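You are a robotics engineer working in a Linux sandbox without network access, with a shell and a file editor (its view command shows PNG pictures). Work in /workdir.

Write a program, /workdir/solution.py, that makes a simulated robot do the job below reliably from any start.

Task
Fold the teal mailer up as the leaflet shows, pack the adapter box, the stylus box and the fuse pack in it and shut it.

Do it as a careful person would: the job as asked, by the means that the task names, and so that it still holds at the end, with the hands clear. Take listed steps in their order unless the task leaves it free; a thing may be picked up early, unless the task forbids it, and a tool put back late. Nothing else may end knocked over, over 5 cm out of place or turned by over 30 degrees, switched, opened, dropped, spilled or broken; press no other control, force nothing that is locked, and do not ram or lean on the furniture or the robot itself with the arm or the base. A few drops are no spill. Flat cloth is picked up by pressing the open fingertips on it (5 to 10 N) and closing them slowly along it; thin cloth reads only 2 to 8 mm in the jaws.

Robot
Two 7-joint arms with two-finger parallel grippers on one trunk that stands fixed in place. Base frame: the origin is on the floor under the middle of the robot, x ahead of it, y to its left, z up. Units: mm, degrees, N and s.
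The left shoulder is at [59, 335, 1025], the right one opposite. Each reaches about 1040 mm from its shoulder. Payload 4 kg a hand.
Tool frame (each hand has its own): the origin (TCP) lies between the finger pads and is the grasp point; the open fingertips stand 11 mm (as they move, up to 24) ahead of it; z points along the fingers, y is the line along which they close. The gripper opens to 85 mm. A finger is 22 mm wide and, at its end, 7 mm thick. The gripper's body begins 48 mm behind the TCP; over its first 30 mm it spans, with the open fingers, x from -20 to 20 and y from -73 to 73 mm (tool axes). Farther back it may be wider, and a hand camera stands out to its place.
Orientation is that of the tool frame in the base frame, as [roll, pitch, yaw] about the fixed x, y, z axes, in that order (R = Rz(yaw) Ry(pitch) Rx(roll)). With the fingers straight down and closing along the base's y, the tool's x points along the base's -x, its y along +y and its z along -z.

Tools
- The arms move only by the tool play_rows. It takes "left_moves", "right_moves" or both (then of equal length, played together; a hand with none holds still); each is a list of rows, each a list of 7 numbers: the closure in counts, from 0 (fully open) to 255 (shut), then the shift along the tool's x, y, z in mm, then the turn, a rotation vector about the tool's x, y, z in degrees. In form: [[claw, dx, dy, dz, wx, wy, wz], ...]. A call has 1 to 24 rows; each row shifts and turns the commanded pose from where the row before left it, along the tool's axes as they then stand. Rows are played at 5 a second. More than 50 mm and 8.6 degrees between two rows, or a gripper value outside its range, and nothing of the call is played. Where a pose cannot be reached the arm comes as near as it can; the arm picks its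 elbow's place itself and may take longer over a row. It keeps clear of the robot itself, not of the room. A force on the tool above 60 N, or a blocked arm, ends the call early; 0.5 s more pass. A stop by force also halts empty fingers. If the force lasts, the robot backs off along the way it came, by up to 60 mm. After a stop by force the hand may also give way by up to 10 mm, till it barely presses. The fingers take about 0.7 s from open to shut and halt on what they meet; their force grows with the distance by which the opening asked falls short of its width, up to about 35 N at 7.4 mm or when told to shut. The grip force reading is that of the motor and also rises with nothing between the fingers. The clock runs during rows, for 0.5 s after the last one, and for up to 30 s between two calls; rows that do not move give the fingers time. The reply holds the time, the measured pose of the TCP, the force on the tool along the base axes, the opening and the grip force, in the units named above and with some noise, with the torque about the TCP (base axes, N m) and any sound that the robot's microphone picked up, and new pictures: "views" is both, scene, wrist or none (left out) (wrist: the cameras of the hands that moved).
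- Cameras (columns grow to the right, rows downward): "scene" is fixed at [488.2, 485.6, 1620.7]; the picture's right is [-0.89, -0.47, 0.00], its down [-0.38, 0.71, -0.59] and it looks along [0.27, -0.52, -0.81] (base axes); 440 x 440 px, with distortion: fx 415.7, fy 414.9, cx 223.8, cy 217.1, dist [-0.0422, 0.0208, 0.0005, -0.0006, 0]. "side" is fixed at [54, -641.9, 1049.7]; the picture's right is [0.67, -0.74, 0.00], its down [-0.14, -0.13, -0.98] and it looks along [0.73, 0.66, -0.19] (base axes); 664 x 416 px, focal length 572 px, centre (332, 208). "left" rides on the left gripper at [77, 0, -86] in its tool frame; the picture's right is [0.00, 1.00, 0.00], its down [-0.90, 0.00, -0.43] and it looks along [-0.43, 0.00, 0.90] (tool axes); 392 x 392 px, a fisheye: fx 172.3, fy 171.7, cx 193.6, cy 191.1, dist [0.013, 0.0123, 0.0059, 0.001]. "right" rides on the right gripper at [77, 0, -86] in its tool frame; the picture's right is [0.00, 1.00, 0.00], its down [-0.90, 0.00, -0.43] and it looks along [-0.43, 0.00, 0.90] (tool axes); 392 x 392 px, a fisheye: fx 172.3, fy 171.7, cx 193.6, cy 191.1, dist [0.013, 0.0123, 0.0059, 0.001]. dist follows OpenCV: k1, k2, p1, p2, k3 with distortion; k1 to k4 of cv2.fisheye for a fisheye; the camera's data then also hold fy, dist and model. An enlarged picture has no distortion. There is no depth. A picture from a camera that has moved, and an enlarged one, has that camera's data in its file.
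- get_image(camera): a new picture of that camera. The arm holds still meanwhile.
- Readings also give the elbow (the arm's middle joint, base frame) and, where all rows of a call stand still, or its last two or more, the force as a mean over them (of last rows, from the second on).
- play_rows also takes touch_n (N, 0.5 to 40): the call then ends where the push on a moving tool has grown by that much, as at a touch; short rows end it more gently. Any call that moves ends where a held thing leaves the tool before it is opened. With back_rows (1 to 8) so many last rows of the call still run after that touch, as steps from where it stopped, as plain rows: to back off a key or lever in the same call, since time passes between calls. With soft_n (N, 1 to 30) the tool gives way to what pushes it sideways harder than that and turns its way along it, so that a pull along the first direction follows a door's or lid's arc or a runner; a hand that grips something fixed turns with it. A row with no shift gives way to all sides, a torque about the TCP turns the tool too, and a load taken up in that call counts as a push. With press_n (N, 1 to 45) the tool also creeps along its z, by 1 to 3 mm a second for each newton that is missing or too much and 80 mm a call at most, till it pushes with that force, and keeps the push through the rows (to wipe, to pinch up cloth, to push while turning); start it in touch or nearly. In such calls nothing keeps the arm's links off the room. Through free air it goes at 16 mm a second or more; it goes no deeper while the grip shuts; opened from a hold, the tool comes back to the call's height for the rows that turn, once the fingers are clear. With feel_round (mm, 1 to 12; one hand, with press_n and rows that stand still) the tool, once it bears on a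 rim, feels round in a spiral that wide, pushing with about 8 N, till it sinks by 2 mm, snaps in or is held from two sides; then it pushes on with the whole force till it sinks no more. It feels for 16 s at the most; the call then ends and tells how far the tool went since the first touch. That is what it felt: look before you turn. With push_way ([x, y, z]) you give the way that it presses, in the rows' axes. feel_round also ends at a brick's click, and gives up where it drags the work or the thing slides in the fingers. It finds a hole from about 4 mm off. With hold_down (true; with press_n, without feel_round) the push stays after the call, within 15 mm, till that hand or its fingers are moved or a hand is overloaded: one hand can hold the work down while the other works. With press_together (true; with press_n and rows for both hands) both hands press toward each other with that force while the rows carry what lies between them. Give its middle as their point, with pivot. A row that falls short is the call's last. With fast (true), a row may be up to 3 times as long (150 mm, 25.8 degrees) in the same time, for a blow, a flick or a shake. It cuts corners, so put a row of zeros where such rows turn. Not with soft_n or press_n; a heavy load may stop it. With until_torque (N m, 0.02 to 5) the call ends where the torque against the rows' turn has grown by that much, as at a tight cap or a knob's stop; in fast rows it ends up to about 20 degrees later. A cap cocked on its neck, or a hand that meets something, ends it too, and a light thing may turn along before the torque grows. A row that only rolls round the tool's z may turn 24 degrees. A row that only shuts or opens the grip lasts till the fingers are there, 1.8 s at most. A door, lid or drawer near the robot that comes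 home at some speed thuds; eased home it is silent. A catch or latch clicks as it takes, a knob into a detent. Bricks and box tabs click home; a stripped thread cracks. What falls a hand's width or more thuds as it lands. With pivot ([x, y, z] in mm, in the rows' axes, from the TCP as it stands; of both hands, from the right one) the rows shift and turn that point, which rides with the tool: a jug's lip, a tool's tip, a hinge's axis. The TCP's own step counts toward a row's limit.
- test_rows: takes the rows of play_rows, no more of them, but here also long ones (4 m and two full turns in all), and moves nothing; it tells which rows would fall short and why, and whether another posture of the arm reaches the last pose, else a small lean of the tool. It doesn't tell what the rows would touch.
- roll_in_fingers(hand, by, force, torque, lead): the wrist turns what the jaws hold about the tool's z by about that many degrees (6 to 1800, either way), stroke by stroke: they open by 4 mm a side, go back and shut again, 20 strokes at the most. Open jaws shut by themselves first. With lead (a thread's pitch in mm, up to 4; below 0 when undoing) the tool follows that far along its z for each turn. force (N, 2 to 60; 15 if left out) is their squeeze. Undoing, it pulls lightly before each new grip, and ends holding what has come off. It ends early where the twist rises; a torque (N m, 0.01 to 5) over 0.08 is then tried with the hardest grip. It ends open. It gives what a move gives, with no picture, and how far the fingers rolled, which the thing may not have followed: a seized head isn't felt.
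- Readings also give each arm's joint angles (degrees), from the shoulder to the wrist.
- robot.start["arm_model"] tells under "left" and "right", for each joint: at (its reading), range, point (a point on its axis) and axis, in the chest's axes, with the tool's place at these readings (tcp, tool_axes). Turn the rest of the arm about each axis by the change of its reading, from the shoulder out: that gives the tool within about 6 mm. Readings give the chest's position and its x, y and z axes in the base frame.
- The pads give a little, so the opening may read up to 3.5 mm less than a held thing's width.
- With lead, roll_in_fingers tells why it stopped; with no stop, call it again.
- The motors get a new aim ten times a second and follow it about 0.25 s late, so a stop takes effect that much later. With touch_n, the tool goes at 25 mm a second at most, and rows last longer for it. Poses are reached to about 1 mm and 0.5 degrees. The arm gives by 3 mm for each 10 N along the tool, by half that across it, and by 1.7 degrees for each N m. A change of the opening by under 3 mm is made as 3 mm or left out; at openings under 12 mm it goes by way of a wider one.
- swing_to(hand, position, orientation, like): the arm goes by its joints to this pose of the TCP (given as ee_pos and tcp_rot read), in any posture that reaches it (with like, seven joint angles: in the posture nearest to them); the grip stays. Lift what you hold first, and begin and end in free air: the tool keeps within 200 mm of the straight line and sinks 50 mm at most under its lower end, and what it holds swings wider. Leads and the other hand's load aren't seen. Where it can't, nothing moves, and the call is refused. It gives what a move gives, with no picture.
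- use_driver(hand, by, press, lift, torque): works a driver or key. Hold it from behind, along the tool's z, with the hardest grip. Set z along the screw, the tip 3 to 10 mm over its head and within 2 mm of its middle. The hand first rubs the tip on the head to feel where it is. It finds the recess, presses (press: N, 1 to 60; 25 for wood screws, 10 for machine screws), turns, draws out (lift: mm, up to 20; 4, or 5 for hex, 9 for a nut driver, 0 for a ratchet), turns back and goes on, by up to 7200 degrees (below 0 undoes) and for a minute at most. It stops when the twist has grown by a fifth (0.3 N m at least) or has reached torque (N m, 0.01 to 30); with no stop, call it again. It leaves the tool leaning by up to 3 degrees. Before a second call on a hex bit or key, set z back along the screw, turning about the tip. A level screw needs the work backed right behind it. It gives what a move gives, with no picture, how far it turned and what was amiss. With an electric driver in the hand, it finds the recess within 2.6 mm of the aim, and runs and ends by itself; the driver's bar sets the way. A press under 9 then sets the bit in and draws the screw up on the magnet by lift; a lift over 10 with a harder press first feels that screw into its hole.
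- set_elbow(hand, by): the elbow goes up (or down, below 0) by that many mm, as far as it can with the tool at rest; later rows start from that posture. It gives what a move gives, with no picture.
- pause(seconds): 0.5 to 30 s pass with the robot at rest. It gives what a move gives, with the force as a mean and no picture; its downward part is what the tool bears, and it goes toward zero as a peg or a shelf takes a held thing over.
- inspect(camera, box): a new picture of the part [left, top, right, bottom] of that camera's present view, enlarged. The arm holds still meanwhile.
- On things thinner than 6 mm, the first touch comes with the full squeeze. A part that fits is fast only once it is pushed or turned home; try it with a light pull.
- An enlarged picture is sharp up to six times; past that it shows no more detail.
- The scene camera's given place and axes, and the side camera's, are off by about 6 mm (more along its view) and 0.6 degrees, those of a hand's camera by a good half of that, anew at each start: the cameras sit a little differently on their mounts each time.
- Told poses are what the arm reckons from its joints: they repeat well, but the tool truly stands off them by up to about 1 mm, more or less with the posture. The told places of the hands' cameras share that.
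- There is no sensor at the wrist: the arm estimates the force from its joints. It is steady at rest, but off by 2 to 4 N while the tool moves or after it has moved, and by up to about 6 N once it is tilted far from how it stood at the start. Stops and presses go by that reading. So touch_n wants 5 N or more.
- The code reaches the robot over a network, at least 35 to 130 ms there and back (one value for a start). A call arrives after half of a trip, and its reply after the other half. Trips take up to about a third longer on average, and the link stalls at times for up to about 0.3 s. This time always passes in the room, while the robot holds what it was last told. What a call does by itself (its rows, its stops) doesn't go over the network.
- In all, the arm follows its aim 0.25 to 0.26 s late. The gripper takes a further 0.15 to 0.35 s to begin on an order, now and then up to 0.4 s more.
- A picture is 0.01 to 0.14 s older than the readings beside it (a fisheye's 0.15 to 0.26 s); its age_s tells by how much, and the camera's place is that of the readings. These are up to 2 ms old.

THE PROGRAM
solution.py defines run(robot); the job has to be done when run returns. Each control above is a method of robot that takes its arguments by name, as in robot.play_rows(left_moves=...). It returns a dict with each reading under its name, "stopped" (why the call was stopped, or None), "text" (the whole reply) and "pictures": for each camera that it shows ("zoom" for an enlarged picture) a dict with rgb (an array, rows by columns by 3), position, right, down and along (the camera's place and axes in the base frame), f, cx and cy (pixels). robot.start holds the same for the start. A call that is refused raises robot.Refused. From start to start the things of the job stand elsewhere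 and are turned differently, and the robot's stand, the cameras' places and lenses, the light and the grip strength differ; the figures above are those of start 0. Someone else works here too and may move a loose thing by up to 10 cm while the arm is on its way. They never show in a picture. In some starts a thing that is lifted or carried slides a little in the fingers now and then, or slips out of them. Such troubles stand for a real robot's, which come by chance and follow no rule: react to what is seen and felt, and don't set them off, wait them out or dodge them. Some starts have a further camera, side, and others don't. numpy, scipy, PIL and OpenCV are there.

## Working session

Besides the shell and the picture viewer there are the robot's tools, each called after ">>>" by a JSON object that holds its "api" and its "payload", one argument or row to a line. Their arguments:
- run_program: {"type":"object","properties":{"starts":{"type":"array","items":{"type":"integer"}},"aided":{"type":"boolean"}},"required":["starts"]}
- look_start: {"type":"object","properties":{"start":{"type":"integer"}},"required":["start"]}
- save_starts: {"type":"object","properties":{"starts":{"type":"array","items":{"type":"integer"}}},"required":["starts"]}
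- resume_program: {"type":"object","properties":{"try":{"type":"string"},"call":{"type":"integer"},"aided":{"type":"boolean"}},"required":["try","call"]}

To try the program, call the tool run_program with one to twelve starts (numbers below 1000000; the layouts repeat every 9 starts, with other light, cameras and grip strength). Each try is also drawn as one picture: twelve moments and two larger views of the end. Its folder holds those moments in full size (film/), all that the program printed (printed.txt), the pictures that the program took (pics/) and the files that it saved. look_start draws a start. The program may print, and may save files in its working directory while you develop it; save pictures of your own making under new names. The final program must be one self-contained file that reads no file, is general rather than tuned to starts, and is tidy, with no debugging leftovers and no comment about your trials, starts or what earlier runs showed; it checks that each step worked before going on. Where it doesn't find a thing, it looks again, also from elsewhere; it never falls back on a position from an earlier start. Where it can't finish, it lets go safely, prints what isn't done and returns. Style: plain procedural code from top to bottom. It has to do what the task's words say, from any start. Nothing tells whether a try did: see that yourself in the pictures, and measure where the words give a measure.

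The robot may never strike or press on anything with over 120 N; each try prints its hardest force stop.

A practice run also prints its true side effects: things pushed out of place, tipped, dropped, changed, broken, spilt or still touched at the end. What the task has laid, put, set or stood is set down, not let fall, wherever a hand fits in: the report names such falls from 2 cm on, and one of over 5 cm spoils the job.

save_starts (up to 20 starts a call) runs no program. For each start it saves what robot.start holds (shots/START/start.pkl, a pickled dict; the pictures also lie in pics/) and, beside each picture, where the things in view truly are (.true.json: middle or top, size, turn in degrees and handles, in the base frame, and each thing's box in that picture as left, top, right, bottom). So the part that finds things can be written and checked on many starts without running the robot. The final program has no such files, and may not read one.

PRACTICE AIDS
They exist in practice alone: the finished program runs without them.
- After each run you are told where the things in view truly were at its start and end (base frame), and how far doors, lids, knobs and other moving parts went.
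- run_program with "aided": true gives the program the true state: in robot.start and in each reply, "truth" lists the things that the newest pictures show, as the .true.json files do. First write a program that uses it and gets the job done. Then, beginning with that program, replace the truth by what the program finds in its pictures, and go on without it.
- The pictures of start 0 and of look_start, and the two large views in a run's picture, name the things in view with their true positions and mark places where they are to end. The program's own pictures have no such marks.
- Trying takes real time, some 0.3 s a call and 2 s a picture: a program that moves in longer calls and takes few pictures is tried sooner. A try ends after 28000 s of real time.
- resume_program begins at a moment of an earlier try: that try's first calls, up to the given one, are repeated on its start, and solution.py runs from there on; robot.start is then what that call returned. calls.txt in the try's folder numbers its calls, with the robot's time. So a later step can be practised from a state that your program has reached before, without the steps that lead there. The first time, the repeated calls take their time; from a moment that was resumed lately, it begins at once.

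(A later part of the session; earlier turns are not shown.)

```bash
cd /workdir; sed -n '/=== pack the adapter/,/=== pack the stylus/p' runs/065_start24/log.txt | grep -v "^   track" | cut -c1-150 | head -42; for k in 18 19 20 21 31 23; do echo $k; grep -E "roll_side" runs/065_start$k/log.txt | grep -E " w(9|10|11|12|13|14) " | sed -E 's/^#[0-9]+ [0-9]+s play_ roll_side:[0-9]+ //; s/STOP row.*p \|/S|/; s/heard=//' | awk '{printf "%s; ", $0} END {print ""}' | sed -E 's/[lr] -?[0-9]+,-?[0-9]+,/z/g; s/F -?[0-9]+,-?[0-9]+,/F/g'; done
```

```text
=== pack the adapter box (call 287)
#288 761s swing put_in:1524 l -29,336,285 F 3,-1,-2 w85 | 
#289 762s play_ pick_up:1398 l -29,337,113 F 1,0,-1 w85 | 
#290 762s inspe see_item:900 | 
   item adapter box pic 55 at -30,336,0 -89 score 1.91 col 1.00 err [ 1.1  1.8 -0.6] -0.4 tilt 0
#291 764s play_ pick_up:1406 l -30,338,47 F 3,-2,-1 w64 | 
#292 765s play_ pick_up:1407 l -30,338,25 F 2,0,1 w64 | 
#293 767s play_ pick_up:1412 l -30,338,25 F 3,0,1 w46 | 
#294 768s play_ pick_up:1417 l -30,338,49 F 1,-1,-1 w46 | 
#295 774s play_ put_in:1527 l -10,247,53 F 2,1,0 w38 STOP row 24 (left hand): the held thing left the tool; the commanded  | 
PRINT Stopped while trying to pack the adapter box: stopped in row 24 (left hand): the held thing left the tool; the commanded pose is now the measure
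#296 775s play_ back_off:335 l -9,237,133 F 1,-2,-2 w52 | 
#297 777s play_ rise:298 l -8,237,285 F 2,0,-3 w52 | 
#298 779s swing watch:321 l -14,190,289 F 1,0,0 w52 | 
#299 780s play_ watch:323 l -14,190,289 F 1,0,0 w85 | 
#300 780s inspe see_mailer:863 | 
#301 780s inspe see_mailer:863 | 
   look at [593.4 -98.9 739.4] -1.4 err [1.4 0.1] -0.4 tilt 0 | rfe=90 row=90 rwt=87(93) fw=91 riw=92(86) liw=93(86) lwt=87(93) rbe=89 low=90 bw=89 lf
#302 780s inspe see_item:900 | 
   item adapter box pic 58 at -39,303,0 -64 score 0.56 col 0.17 err [-24.3  50.6  -0.6] -3.7 tilt 0
#303 780s inspe see_item:900 | 
   item adapter box pic 59 at -37,301,0 -67 score 0.56 col 0.25 err [-21.9  48.6  -0.6] -6.9 tilt 0
#304 780s get_i find_items:920 | 
#305 780s get_i find_items:920 | 
#306 780s inspe see_item:900 | 
   item adapter box pic 62 at -12,252,0 -60 score 2.00 col 1.00 err [ 1.3 -1.  -0.6] 0.2 tilt 0
#307 795s swing put_in:1524 l -13,254,285 F 3,-1,-2 w85 | 
#308 796s play_ pick_up:1398 l -13,254,113 F 1,0,-1 w85 | 
#309 796s inspe see_item:900 | 
   item adapter box pic 63 at -13,253,0 -60 score 1.83 col 0.80 err [ 0.7  0.  -0.6] 0.2 tilt 0
#310 798s play_ pick_up:1406 l -14,255,46 F 3,-2,0 w64 | 
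#311 800s play_ pick_up:1407 l -14,255,25 F 2,-1,0 w64 | 
#312 802s play_ pick_up:1412 l -14,255,25 F 2,-1,0 w46 | 
#313 803s play_ pick_up:1417 l -14,255,50 F 2,0,0 w46 | 
#314 808s play_ put_in:1527 l -8,248,53 F 1,-1,0 w46 | 
#315 811s play_ put_in:1527 l -12,169,111 F 3,0,0 w46 | 
#316 811s inspe see_mailer:863 | 
   look at [593.4 -99.1 739.4] -1.5 err [ 1.4 -0.1] -0.5 tilt 0 | rfe=90 row=90 rwt=87(93) fw=91 riw=92(86) liw=93(86) lwt=87(93) rbe=89 low=90 bw=89 
#317 813s play_ put_in:1529 l 2,24,111 F 1,1,-1 w46 | 
#318 816s play_ put_in:1530 l 1,24,62 F 2,-2,-2 w46 | 
#319 818s play_ set_down:1423 l 2,24,29 F 2,-1,3 w46 | 
#320 820s play_ set_down:1425 l 1,24,27 F 2,0,1 w52 | 
18
z57 F0 w14 S| lwt=40 liw=129; z57 F-1 w12 | lwt=48 liw=125; z38 F8 w10 | lwt=59 liw=121; z36 F3 w10 S| lwt=65 liw=115; z33 F25 w10 <click> | lwt=90 liw=90 bw=88; z33 F30 w10 | lwt=94 liw=87; z58 F-6 w13 | riw=128 rwt=44; z40 F10 w10 | riw=122 rwt=58; z36 F15 w10 | riw=116 rwt=64; z35 F20 w11 | riw=111 rwt=69; z34 F26 w11 | riw=105 rwt=74; z33 F32 w10 <click> | riw=98 rwt=82; 
19
z58 F0 w11 | liw=124 lwt=51; z35 F11 w11 | liw=110 lwt=70; z33 F21 w11 <click> | liw=98 lwt=82; z33 F26 w11 | liw=91 lwt=89 bw=88; z32 F34 w11 | liw=87 lwt=94; z36 F0 w10 STOP row 8 (right hand): the held thing left the tool; the commanded  | rwt=61 riw=119; z36 F9 w10 | ; z35 F21 w10 | rwt=67 riw=113; z35 F25 w10 | rwt=72 riw=108; z34 F30 w11 <click> | rwt=80 riw=101; 
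20
z59 F-2 w13 | rwt=45 riw=127; z37 F2 w10 STOP row 8 (right hand): the held thing left the tool; the commanded  | rwt=59 riw=120; z36 F10 w10 | ; z35 F23 w11 | rwt=77 riw=103; z33 F28 w11 <click> | fw=88 rwt=89 riw=92; z57 F-4 w13 | liw=128 lwt=44; z38 F10 w10 | liw=121 lwt=58; z36 F22 w10 | liw=115 lwt=64; z34 F25 w11 | liw=100 lwt=80; z34 F32 w11 <click> | liw=94 lwt=86; 
21
z58 F0 w12 | riw=125 rwt=49; z42 F-5 w10 STOP row 8 (right hand): the held thing left the tool; the commanded  | riw=121 rwt=59; z41 F10 w10 | ; z36 F17 w10 | riw=116 rwt=63; z35 F20 w11 | riw=104 rwt=76; z34 F26 w11 <click> | riw=100 rwt=81 bw=87; z33 F31 w11 | riw=93 rwt=87; z58 F1 w12 | liw=125 lwt=49; z42 F2 w10 S| liw=123 lwt=56; z36 F12 w11 | lwt=58; z36 F23 w11 | lwt=60; z35 F28 w11 | liw=110 lwt=70; z33 F33 w11 | liw=101 lwt=80; z33 F38 w11 <click> | liw=96 lwt=85; 
31
z56 F-8 w14 | liw=127 lwt=44; z38 F7 w10 | liw=120 lwt=60; z36 F18 w10 | ; z35 F23 w11 | liw=110 lwt=70; z34 F30 w11 | liw=103 lwt=78; z34 F34 w10 <click> | fw=88 liw=99 lwt=81 bw=88; z58 F2 w10 | riw=123 rwt=55; z39 F13 w10 | riw=119 rwt=60; z37 F19 w10 | riw=117 rwt=62; z35 F24 w10 | riw=107 rwt=74; z34 F29 w11 <click> | riw=94 rwt=86; 
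23
z36 F-1 w11 STOP row 8 (right hand): the held thing left the tool; the commanded  | rwt=60 riw=119; z36 F6 w11 | ; z34 F17 w11 <click> | rwt=81 riw=100 fw=88 bw=88; z33 F23 w11 | rwt=89 riw=92; z33 F29 w11 | rwt=91 riw=90; z56 F-5 w13 | liw=127 lwt=46; z37 F7 w11 | liw=122 lwt=57; z36 F18 w10 | liw=119 lwt=61; z35 F23 w11 | liw=105 lwt=75; z34 F28 w11 <click> | liw=100 lwt=81; 
```

```bash
cd /workdir; grep -hE "LOST|REFUSED|TIGHT|reach|STOP" runs/065_start{18,19,20,21,23,24,26,31}/log.txt | grep -v "held thing" | cut -c1-170; echo; for k in 18 21; do sed -n '/=== pack the adapter/,/=== pack the stylus/p' runs/065_start$k/log.txt | grep -E "item|STOP|pick_up" | cut -c1-130 | head -12; done; sed -n '/=== pack the fuse/,/=== fold the tuck/p' runs/065_start23/log.txt | grep -E "item|STOP|pick_up" | cut -c1-130 | head -24
```

```text
#77 REFUSED swing_to ['watch:321', 'watch_all:817'] it found no way there; nothing moved
#78 REFUSED swing_to ['watch:321', 'watch_all:817'] it found no way there; nothing moved
#297 741s play_ set_down:1423 l -10,215,24 F 1,-1,0 w59 STOP row 3 (left hand): the force on the tool changed by as much as w | 
#297 747s play_ set_down:1423 l -10,215,24 F 0,-1,2 w59 STOP row 3 (left hand): the force on the tool changed by as much as w | 
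#363 905s play_ set_down:1423 r -11,-215,25 F -1,0,0 w56 STOP row 3 (right hand): the force on the tool changed by as much as  | 
#258 682s play_ set_down:1423 l 0,24,34 F 1,0,0 w46 STOP row 9 (left hand): the force on the tool changed by as much as w | 
#270 REFUSED swing_to ['relocate:1459', 'fetch:1517'] it found no way there; nothing moved

#249 649s play_ pick_up:1398 l 136,267,114 F 1,0,0 w85 | 
#250 649s inspe see_item:900 | 
   item adapter box pic 47 at 136,265,0 85 score 1.89 col 1.00 err [ 2.4  0.8 -0.5] 0.2 tilt 0
#251 651s play_ pick_up:1406 l 136,267,47 F 1,-1,0 w64 | 
#252 653s play_ pick_up:1407 l 136,267,25 F 1,0,0 w64 | 
#253 654s play_ pick_up:1412 l 136,267,26 F 1,0,0 w38 | 
#254 656s play_ pick_up:1414 l 136,268,82 F 0,0,-2 w64 | 
#260 670s inspe see_item:900 | 
   item adapter box pic 50 at 164,238,0 11 score 0.90 col 0.00 err [102.2   8.4  -0.5] -76.0 tilt 0
#261 670s inspe see_item:900 | 
   item adapter box pic 51 at 157,272,0 89 score 1.02 col 0.00 err [95.4 42.2 -0.5] 2.4 tilt 0
#262 670s get_i find_items:920 | 
#249 654s play_ pick_up:1398 l 111,278,113 F 2,-2,0 w85 | 
#250 654s inspe see_item:900 | 
   item adapter box pic 47 at 108,273,0 -88 score 1.76 col 0.94 err [-2.  -3.2 -0.7] 0.1 tilt 0
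#251 655s play_ pick_up:1406 l 107,275,47 F 4,-1,2 w64 | 
#252 657s play_ pick_up:1407 l 108,275,29 F 1,-1,7 w65 | 
#253 659s play_ pick_up:1412 l 107,275,26 F 1,-2,1 w38 | 
#254 662s play_ pick_up:1414 l 108,275,83 F 2,-2,1 w65 | 
#260 675s inspe see_item:900 | 
   item adapter box pic 50 at 133,243,0 -58 score 0.59 col 0.00 err [100.4 -66.2  -0.7] 24.1 tilt 0
#261 675s inspe see_item:900 | 
   item adapter box pic 51 at 100,248,0 -89 score 1.05 col 0.00 err [ 67.  -60.4  -0.7] -6.6 tilt 0
#262 675s get_i find_items:920 | 
#315 764s play_ pick_up:1398 r 261,-335,114 F 0,1,1 w85 | 
#316 764s inspe see_item:900 | 
   item fuse pack pic 67 at 266,-334,0 -76 score 1.77 col 1.00 err [ 0.1  2.  -0.8] -0.6 tilt 0
#317 766s play_ pick_up:1406 r 261,-335,46 F 1,0,-2 w74 | 
#318 767s play_ pick_up:1407 r 262,-335,25 F -1,-2,0 w74 | 
#319 769s play_ pick_up:1412 r 262,-335,25 F -1,-2,0 w56 | 
#320 770s play_ pick_up:1417 r 261,-335,49 F 0,0,-2 w56 | 
#330 786s inspe see_item:900 | 
   item fuse pack pic 70 at -5,-213,0 90 score 1.88 col 1.00 err [-0.6  1.8 -0.8] -0.1 tilt 0
#332 800s play_ pick_up:1398 r -5,-216,114 F 1,0,-3 w85 | 
#333 800s inspe see_item:900 | 
   item fuse pack pic 71 at -5,-211,0 -90 score 1.86 col 1.00 err [-0.8  3.8 -0.8] 0.3 tilt 0
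#334 802s play_ pick_up:1406 r -6,-214,47 F -1,-1,0 w58 | 
#335 803s play_ pick_up:1407 r -5,-214,30 F 0,1,0 w58 | 
#336 805s play_ pick_up:1412 r -5,-214,30 F 0,1,0 w32 | 
#337 807s play_ pick_up:1414 r -5,-214,85 F 0,0,-2 w58 | 
#343 820s inspe see_item:900 | 
   item fuse pack pic 74 at 0,-245,0 -90 score 0.38 col 0.01 err [-2.4 57.  -0.8] -0.9 tilt 0
#344 820s inspe see_item:900 | 
   item fuse pack pic 75 at -1,-239,0 -15 score 0.41 col 0.00 err [-3.8 62.2 -0.8] 74.2 tilt 0
#345 820s get_i find_items:920 | 
#346 820s get_i find_items:920 | 
#347 820s inspe see_item:900 | 
   item fuse pack pic 78 at 2,-300,0 -89 score 1.83 col 0.48 err [-1.3  1.6 -0.8] 0.0 tilt 0
```

```bash
cd /workdir; for k in 18 20; do sed -n '/=== shut the lid/,$p' runs/065_start$k/log.txt | grep -E "track|look|LOST|end|lower_lid|press_lid" | sed -E 's/(r|l)(fe|be|ow|wt|iw)=[0-9]+(\([0-9]+\))? ?//g' | cut -c1-160 | tail -19; done; grep -h "^   end" runs/065_*/log.txt | sed -E 's/(r|l)(fe|be|ow|wt|iw)=[0-9]+(\([0-9]+\))? ?//g' | cut -c1-160
```

```text
   look at [618.9  47.3 739.5] 0.9 err [2.9 0.3] -0.1 tilt 0 | fw=91 rlw=88 llw=88 bw=89 tf=70
   track 0.87 pic 86 cpu 0.3
   look at [619.4  46.9 739.5] 0.9 err [ 2.4 -0.1] -0.1 tilt 0 | fw=91 rlw=88 llw=88 bw=89 tf=70
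#427 1041s swing lower_lid:1617 l -16,16,284 F 0,1,0 w85 | 
#428 1042s play_ lower_lid:1618 l 23,15,160 F -1,-1,2 w85 | 
#429 1044s play_ lower_lid:1621 l -11,15,152 F 3,0,0 w85 | lid=12
#430 1045s play_ lower_lid:1621 l -33,15,136 F 2,-1,2 w85 | lid=35
#431 1046s play_ lower_lid:1621 l -39,15,126 F 2,1,2 w85 | lid=46
#432 1050s play_ lower_lid:1626 l -24,15,124 F -1,0,1 w36 | tf=118
#433 1052s play_ lower_lid:1627 l -37,15,102 F 1,-1,3 w41 | lid=64 tf=112
#434 1053s play_ lower_lid:1628 l -45,15,102 F 0,1,3 w71 | tf=107
#435 1055s play_ press_lid:1644 l -51,15,93 F 0,1,4 w70 | lid=84 tf=95
#436 1056s play_ press_lid:1645 l -52,15,85 F -1,-1,4 w70 | lid=91 tf=88
#437 1060s pause press_lid:1646 | 
#438 1060s play_ press_lid:1647 l -51,15,146 F 0,-1,-2 w70 | 
   track 0.67 pic 88 cpu 1.9
   track 0.67 pic 92 cpu 1.8
   look at [619.2  50.2 739.5] 1.2 err [0.2 1.2] -0.8 tilt 0 | fw=89 rlw=89 llw=89 bw=91 lid=91 tf=88
   end at [619.2  50.2 739.5] 1.2 err [0.2 1.2] -0.8 tilt 0 | fw=89 rlw=89 llw=89 bw=91 lid=91 tf=88
   track 0.69 pic 78 cpu 0.3
   look at [596.8  -2.6 739.3] -2.1 err [0.8 1.4] -0.1 tilt 0 | fw=91 llw=88 bw=89 rlw=88 tf=70
#380 953s swing lower_lid:1617 r -17,-17,285 F 0,3,0 w85 | 
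#381 954s play_ lower_lid:1618 r 23,-15,160 F 1,0,0 w85 | 
#382 955s play_ lower_lid:1621 r -11,-15,153 F 2,3,1 w85 | lid=13
#383 956s play_ lower_lid:1621 r -33,-15,137 F 1,2,4 w85 | lid=36
#384 957s play_ lower_lid:1621 r -40,-14,127 F 0,2,4 w85 | lid=48
#385 961s play_ lower_lid:1626 r -25,-15,125 F -1,0,3 w39 STOP row 13 (right hand): the held thing left the tool; the commanded | tf=108
#386 962s play_ lower_lid:1626 r -23,-15,125 F -2,0,4 w36 | tf=115
#387 965s play_ lower_lid:1627 r -37,-15,101 F 0,0,3 w40 | lid=66 tf=110
#388 966s play_ lower_lid:1628 r -45,-15,102 F 3,0,2 w71 | tf=106
#389 968s play_ press_lid:1644 r -51,-15,93 F 0,0,4 w71 | lid=84 tf=95
#390 969s play_ press_lid:1645 r -51,-15,85 F -1,1,3 w71 | lid=92 tf=88
#391 972s pause press_lid:1646 | 
#392 973s play_ press_lid:1647 r -51,-15,145 F 0,2,-1 w70 | 
   track 0.68 pic 80 cpu 2.6
   track 0.67 pic 84 cpu 1.9
   look at [597.6  -4.6 739.3] -2.5 err [-0.4  1.4] -0.5 tilt 0 | fw=89 llw=89 bw=91 rlw=89 lid=91 tf=88
   end at [597.6  -4.6 739.3] -2.5 err [-0.4  1.4] -0.5 tilt 0 | fw=89 llw=89 bw=91 rlw=89 lid=91 tf=88
   end at [619.2  50.2 739.5] 1.2 err [0.2 1.2] -0.8 tilt 0 | fw=89 rlw=89 llw=89 bw=91 lid=91 tf=88
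   end at [603.8  86.8 739.4] -0.1 err [0.8 0.8] -0.1 tilt 0 | fw=89 llw=89 rlw=89 bw=91 lid=91 tf=88
   end at [597.6  -4.6 739.3] -2.5 err [-0.4  1.4] -0.5 tilt 0 | fw=89 llw=89 bw=91 rlw=89 lid=91 tf=88
   end at [597.  -30.7 739.3] -2.9 err [1.  0.3] 0.1 tilt 0 | fw=89 rlw=89 llw=89 bw=91 lid=90 tf=89
   end at [594.1 -51.1 739.2] -1.3 err [0.1 0.9] -0.3 tilt 0 | fw=89 llw=89 rlw=89 bw=91 lid=90 tf=90
   end at [ 597.1 -101.4  739.4] -2.0 err [ 0.1 -0.4] -0.0 tilt 0 | fw=89 bw=91 llw=89 rlw=89 lid=91 tf=88
   end at [597.2 -40.4 739.7] -1.4 err [1.2 0.6] 0.6 tilt 0 | fw=89 bw=89 llw=-4
   end at [595.  -26.1 739.9] -1.7 err [-0.  -0.1] -0.7 tilt 0 | fw=89 rlw=89(87) bw=91 llw=89 lid=90 tf=89
   end at [596.3  53.  739.8] 2.8 err [ 0.3 -1. ] -0.2 tilt 0 | fw=89 llw=89 rlw=89 bw=91 lid=91 tf=88
```

View /workdir/runs/065_start20/film.png

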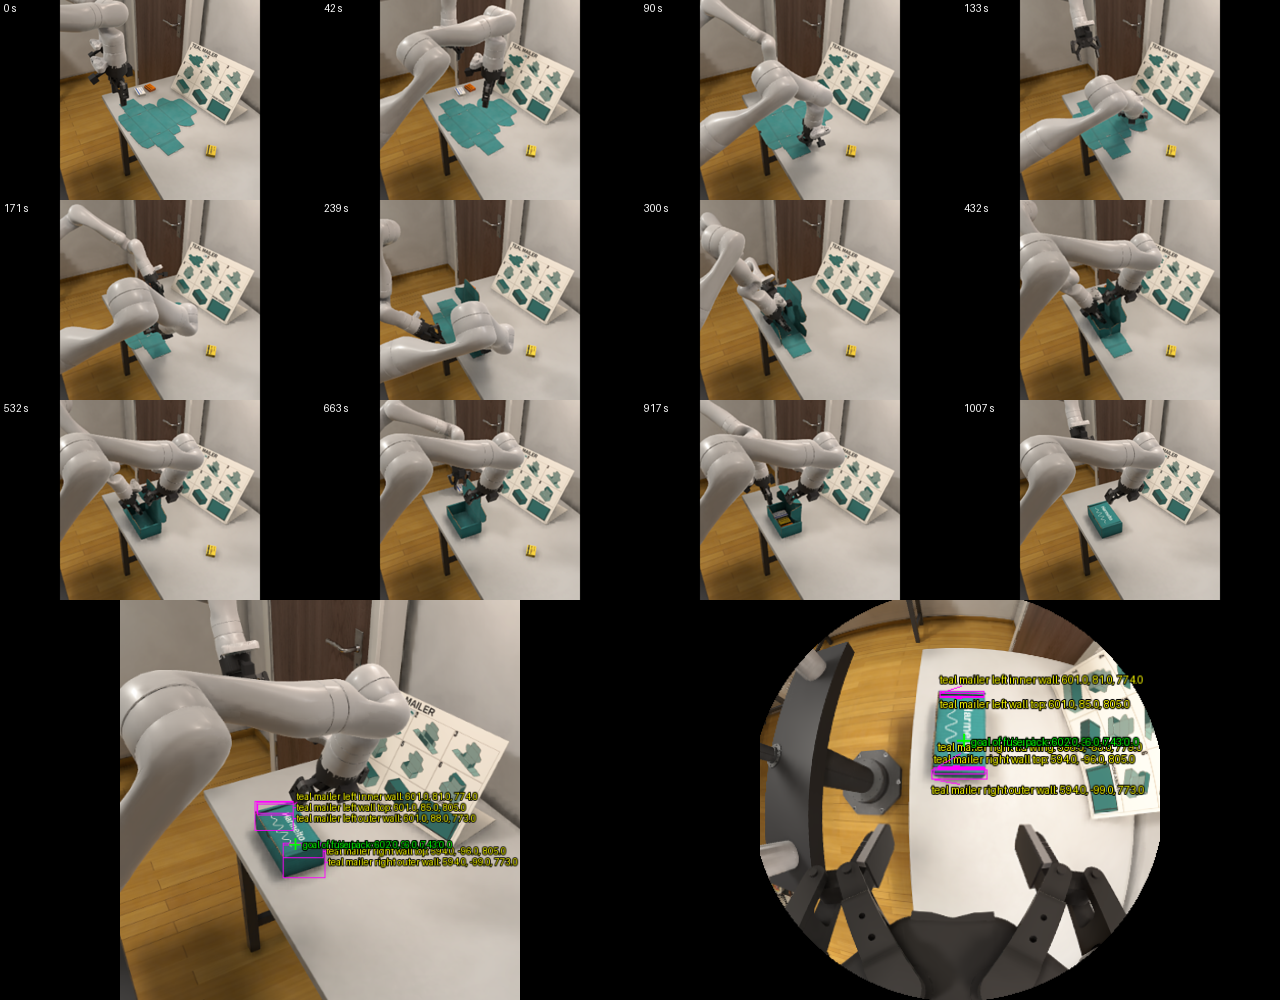

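```bash
cd /workdir; ls; wc -l f/*.py; cat f/a_core.py
```

```text
c1.py
e1.py
e10.py
e11.py
e12.py
e13.py
e14.py
e15.py
e16.py
e17.py
e2.py
e3.py
e4.py
e5.py
e6.py
e7.py
e8.py
e9.py
ears.py
ent.py
f
fake.py
geo.py
grid.py
lib.py
log.txt
mk.py
mont.py
p1.py
pics
poses.py
rect.py
runs
shots
solution.py
st1.py
st2.py
st3.py
st4.py
st5.py
st6.py
st7.py
start0
t1.py
t2.py
t3.py
t4.py
t5.py
t6.py
t7.py
t8.py
tools_sheet.py
v
w1.py
  337 f/a_core.py
  590 f/b_see.py
   16 f/build.py
  750 f/c_steps.py
  109 f/dev.py
   59 f/dry.py
   11 f/ds.py
   49 f/env.py
   15 f/lg.py
   17 f/x_survey.py
 1953 total
"""Fold the teal mailer, pack the adapter box, the stylus box and the fuse pack in it and shut it.

Lengths are in mm and angles in degrees.  A side is +1 (left) or -1 (right).  The mailer's frame has its origin on the
table under the middle of the bottom, with u from the front wall to the back wall, v to the left and z up.
A pose is (TCP position, tool axes, opening) in the base frame.

One hand holds the mailer down while the other folds.  Card springs back, so every fold is taken well past square and
kept there for a moment.  After each step a model of the hinged card is fitted to the hand cameras' pictures, and a
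step that has not worked is done again.
"""
import re
from types import SimpleNamespace

import cv2
import numpy as np
from scipy.optimize import least_squares
from scipy.spatial.transform import Rotation

U, V, UP = np.eye(3)
SIDES = (1, -1)
HAND = {1: 'left', -1: 'right'}
FREE = 285                  # height of the TCP over the table at which a hand is clear of the raised lid
ARM_LENGTH = 735            # shoulder to wrist, stretched
HAND_LENGTH = 309           # wrist to TCP
TRIES = 6
ITEMS = {'adapter box': (72, 46), 'stylus box': (60, 44), 'fuse pack': (56, 40)}     # length and width
ITEM_HEIGHT = 16

S = SimpleNamespace()       # what the program knows: filled in by begin() and survey()


class Blocked(Exception):
    """A move was stopped, or cannot be made."""


class Unfinished(Exception):
    """A step did not work, however often it was tried."""


# ---------------------------------------------------------------- geometry

def unit(vector):
    return np.asarray(vector, float) / np.linalg.norm(vector)


def cos_sin(angle):
    return np.cos(np.radians(angle)), np.sin(np.radians(angle))


def turn(axis, angle):
    """Rotation matrix about a unit axis."""
    c, sn = cos_sin(angle)
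    cross = np.array([[0, -axis[2], axis[1]], [axis[2], 0, -axis[0]], [-axis[1], axis[0], 0]])
    return np.eye(3) + sn * cross + (1 - c) * cross @ cross


def wrap(angle, period=360):
    return (angle + period / 2) % period - period / 2


def ramp(value, low, high):
    """0 up to low, 1 from high on."""
    return np.clip((value - low) / (high - low), 0, 1)


def to_base(points):
    return S.origin + np.asarray(points, float) @ turn(UP, S.yaw).T


def to_mailer(points):
    return (np.asarray(points, float) - S.origin) @ turn(UP, S.yaw)


def tip_ahead(gap):
    """How far the fingertips stand ahead of the TCP at this opening."""
    return 11 + (np.sqrt(57.15 ** 2 - (gap / 2 - 4.9) ** 2) - 43) * 0.957


def aim(azimuth, lean):
    """Tool z and x for fingers that lean from straight down toward an azimuth, with the camera on the upper side."""
    level = np.array([*cos_sin(azimuth), 0])
    c, sn = cos_sin(lean)
    return level * sn - UP * c, level * c + UP * sn


def tool_pose(tip, z, x, gap, finger=None, corner=None, opening=None):
    """Pose from the place of the fingertips, all given in the mailer's frame.

    `tip` lies midway between the tips, or on the pad of the finger toward `finger`, and on the pads' corner toward
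    `corner` if that is given.  `opening` is what the gripper is asked for where that differs from the gap it will have.
    """
    z = unit(z)
    x = unit(x - z * (x @ z))
    y = np.cross(z, x)
    point = np.asarray(tip, float) - z * tip_ahead(gap)
    if finger is not None:
        point = point - y * np.sign(y @ finger) * gap / 2
    if corner is not None:
        point = point - x * np.sign(x @ corner) * 11
    return to_base(point), turn(UP, S.yaw) @ np.column_stack([x, y, z]), gap if opening is None else opening


def shifted(pose, up=0, back=0, left=0, opening=None):
    """The pose raised, drawn back along the fingers and moved along v."""
    position, axes, asked = pose
    position = position + up * UP - back * axes[:, 2] + left * turn(UP, S.yaw) @ V
    return position, axes, asked if opening is None else opening


def turn_between(first, second):
    """Rotation vector from one pose to another, in the first one's axes."""
    return Rotation.from_matrix(first[1].T @ second[1]).as_rotvec()


def steps_between(first, second, mm, deg):
    angle = np.degrees(np.linalg.norm(turn_between(first, second)))
    return max(1, int(np.ceil(max(np.linalg.norm(second[0] - first[0]) / mm, angle / deg) - 1e-6)))


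def between(first, second, share):
    axes = first[1] @ Rotation.from_rotvec(turn_between(first, second) * share).as_matrix()
    return first[0] + (second[0] - first[0]) * share, axes, second[2]


# ---------------------------------------------------------------- the arms

def begin(robot):
    vars(S).clear()
    S.robot, S.reading, S.heard = robot, dict(robot.start), []
    S.aim = {s: measured(s, S.reading[HAND[s] + '_grip_width']) for s in SIDES}
    S.watching, S.hold, S.carried, S.item, S.locked, S.felt = set(), None, None, {}, set(), False


def call(control, **arguments):
    reply = getattr(S.robot, control)(**arguments)
    S.reading.update(reply)
    if 'heard' in reply:
        S.heard.append(reply['heard'])
    return reply


def measured(s, opening=None):
    axes = Rotation.from_euler('xyz', S.reading[HAND[s] + '_tcp_rot'], degrees=True).as_matrix()
    return np.array(S.reading[HAND[s] + '_ee_pos'], float), axes, S.aim[s][2] if opening is None else opening


def force(s):
    return np.array(S.reading[HAND[s] + '_ft_force'], float)


def gap_of(s):
    return S.reading[HAND[s] + '_grip_width']


def kinematics(s, joints):
    """TCP position, tool axes, and a point on each joint's axis with its direction."""
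    model = S.robot.start['arm_model'][HAND[s]]
    rotation, shift = np.eye(3), np.array(S.robot.start['chest position'], float)
    points, axes = [], []
    for point, axis, zero, angle in zip(np.array(model['point']), np.array(model['axis']), model['at'], joints):
        points.append(rotation @ point + shift)
        axes.append(rotation @ axis)
        step = turn(unit(axis), angle - zero)
        shift = shift + rotation @ (point - step @ point)
        rotation = rotation @ step
    return rotation @ model['tcp'] + shift, rotation @ np.array(model['tool_axes']).T, np.array(points), np.array(axes)


def follow(s, joints, pose, rounds, elbow=None):
    """Least joint motion toward a pose, with the third joint at `elbow` if given.  Also gives the error left."""
    joints = np.array(joints, float)
    for _ in range(rounds):
        position, tool, points, axes = kinematics(s, joints)
        error = np.r_[(pose[0] - position) / 300, Rotation.from_matrix(pose[1] @ tool.T).as_rotvec()]
        jacobian = np.vstack([np.cross(axes, position - points).T / 300, axes.T])
        if elbow is not None:
            jacobian = np.vstack([jacobian, 0.3 * np.eye(7)[2]])
            error = np.r_[error, 0.3 * np.radians(elbow - joints[2])]
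        step = jacobian.T @ np.linalg.solve(jacobian @ jacobian.T + 1e-4 * np.eye(len(error)), error)
        joints += np.degrees(step * min(1, 0.5 / (np.abs(step).max() + 1e-9)))
    return joints, np.linalg.norm(error[:6])


def shoulder_to_wrist(s, pose):
    shoulder = np.add(S.robot.start['chest position'], S.robot.start['arm_model'][HAND[s]]['point'][1])
    return pose[0] - HAND_LENGTH * pose[1][:, 2] - shoulder


def postures(s, way):
    """Postures at the first pose of a way as (room left to the joints along it, joint angles), the best first."""
    if max(np.linalg.norm(shoulder_to_wrist(s, pose)) for pose in way) > ARM_LENGTH - 8:
        return []
    low, high = np.array(S.robot.start['arm_model'][HAND[s]]['range']).T
    wrist = shoulder_to_wrist(s, way[0])
    heading = -s * np.degrees(np.arctan2(wrist[1], wrist[0]))
    path = []
    for first, second in zip(way, way[1:]):
        count = steps_between(first, second, 60, 12)
        path += [between(first, second, (k + 1) / count) for k in range(count)]
    found = []
    for elbow in (-35, -65, -10, 20):
        solved, error = follow(s, [heading - 15, 45, elbow, 85, 0, 50, 0], way[0], 25, elbow)
        for start in (wrap(solved), wrap(solved + [0, 0, 0, 0, 180, -2 * solved[5], 180])) if error < 0.01 else ():
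            joints, room = start, min((start - low).min(), (high - start).min())
            for pose in path:
                if room > -10:
                    joints = follow(s, joints, pose, 2)[0]
                    room = min(room, (joints - low).min(), (high - joints).min())
            found.append((min(room, 25) - 0.05 * abs(elbow + 35) - 2 * (start[5] < 0), room, start))
    return [(room, joints) for _, room, joints in sorted(found, key=lambda entry: -entry[0])]


def split(goals, mm, deg):
    """Cut a list of {side: pose} into steps of at most mm and deg, from where the hands are aimed now."""
    legs, at = [], S.aim
    for goal in goals:
        count = max(steps_between(at[s], goal[s], mm, deg) for s in goal)
        legs += [{s: between(at[s], goal[s], (k + 1) / count) for s in goal} for k in range(count)]
        at = goal
    return legs


def row(first, second):
    claw = np.clip(255 - 3 * second[2], 0, 255)
    return np.r_[claw, (second[0] - first[0]) @ first[1], np.degrees(turn_between(first, second))].tolist()


def play(goals, mm=45, deg=8, **options):
    """Move through a list of {side: pose}.  With touch_n, tells whether the move ended at a touch."""
    legs = split(goals, mm, deg)
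    sides = list(legs[0])
    S.watching -= set(sides)
    while legs:
        batch = [S.aim] + legs[:24]
        moves = {HAND[s] + '_moves': [row(a[s], b[s]) for a, b in zip(batch, batch[1:])] for s in sides}
        reply = call('play_rows', **moves, **options)
        trouble = reply['stopped'] or next((key for key in reply if 'out of reach' in key), None)
        if not trouble:
            S.aim.update(batch[-1])
            legs = legs[24:]
            continue
        number = re.search(r'row (\d+)', trouble)
        done = int(number[1]) - 1 if number else len(batch) - 2
        S.aim.update({s: measured(s, legs[done][s][2]) for s in sides})
        if 'held thing left' in trouble and not S.carried:      # also told when fingers come off the card
            legs = split(legs[done:], 48, 8.4)
        elif 'touch_n' in options and reply['stopped'] and 'held thing left' not in trouble:
            return True
        else:
            raise Blocked(trouble)
    return False


def move(s, way, **options):
    return play([{s: pose} for pose in way], **options)


def dwell(seconds):
    call('pause', seconds=seconds)


def swing(s, way):
    """Swing to the first pose of a way, in the posture that suits the rest of it best."""
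    S.watching.discard(s)
    position, axes, _ = way[0]
    orientation = Rotation.from_matrix(axes).as_euler('xyz', degrees=True)
    for room, joints in postures(s, way):
        if room < -3:
            continue
        try:
            reply = call('swing_to', hand=HAND[s], position=position.tolist(), orientation=orientation.tolist(),
                         like=joints.tolist())
        except S.robot.Refused:
            continue
        if reply['stopped']:
            S.aim[s] = measured(s)
            raise Blocked(reply['stopped'])
        S.aim[s] = position, axes, S.aim[s][2]
        return
    raise Blocked(f'the {HAND[s]} arm finds no way to {position.round()}')


def overhead(s, pose):
    """A pose in free air over the given one, drawn toward the shoulder where the arm's reach asks for it."""
    position = np.r_[pose[0][:2], max(pose[0][2], S.origin[2] + FREE)]
    while np.linalg.norm(shoulder_to_wrist(s, (position, pose[1]))) > ARM_LENGTH - 45 and position[0] > 400:
        position[0] -= 10
    return position, pose[1], pose[2]


def round_trip(s, way):
    return [overhead(s, way[0]), *way, overhead(s, way[-1])]


def rise(s):
    if S.aim[s][0][2] < S.origin[2] + FREE - 5:
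        top = overhead(s, S.aim[s])
        move(s, [shifted(S.aim[s], up=min(60, top[0][2] - S.aim[s][0][2])), top])


def enter(s, way):
    """Bring a hand over the start of a way, ready to follow it."""
    rise(s)
    swing(s, round_trip(s, way))


def view_pose(s, ahead, aside, azimuth, lean):
    """A pose in free air to look from, placed from the mailer along the base's axes."""
    z, x = aim(azimuth * s - S.yaw, lean)
    return overhead(s, tool_pose(to_mailer(S.origin + [ahead, aside * s, FREE - 5]), z, x, 85))


def watch_pose(s):
    return view_pose(s, -10, 185, -90, 30)


def watch(s):
    """Bring a hand to the place beside and over the mailer from which its camera looks on."""
    if s not in S.watching:
        rise(s)
        swing(s, [watch_pose(s)])
        if S.aim[s][2] < 85:
            move(s, [watch_pose(s)])
        S.watching.add(s)


def free_hands():
    return [s for s in SIDES if not (S.hold and S.hold[0] == s)]


def back_off(s):
    """Get a stopped hand free: loosen its grip and draw it back along its fingers."""
    pose = measured(s, min(85, gap_of(s) + 14) if gap_of(s) > 1.5 else 0)
    if pose[0][2] < S.origin[2] + FREE - 20:
        move(s, [shifted(pose, back=3)] * 4 + [shifted(pose, back=80)])
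```

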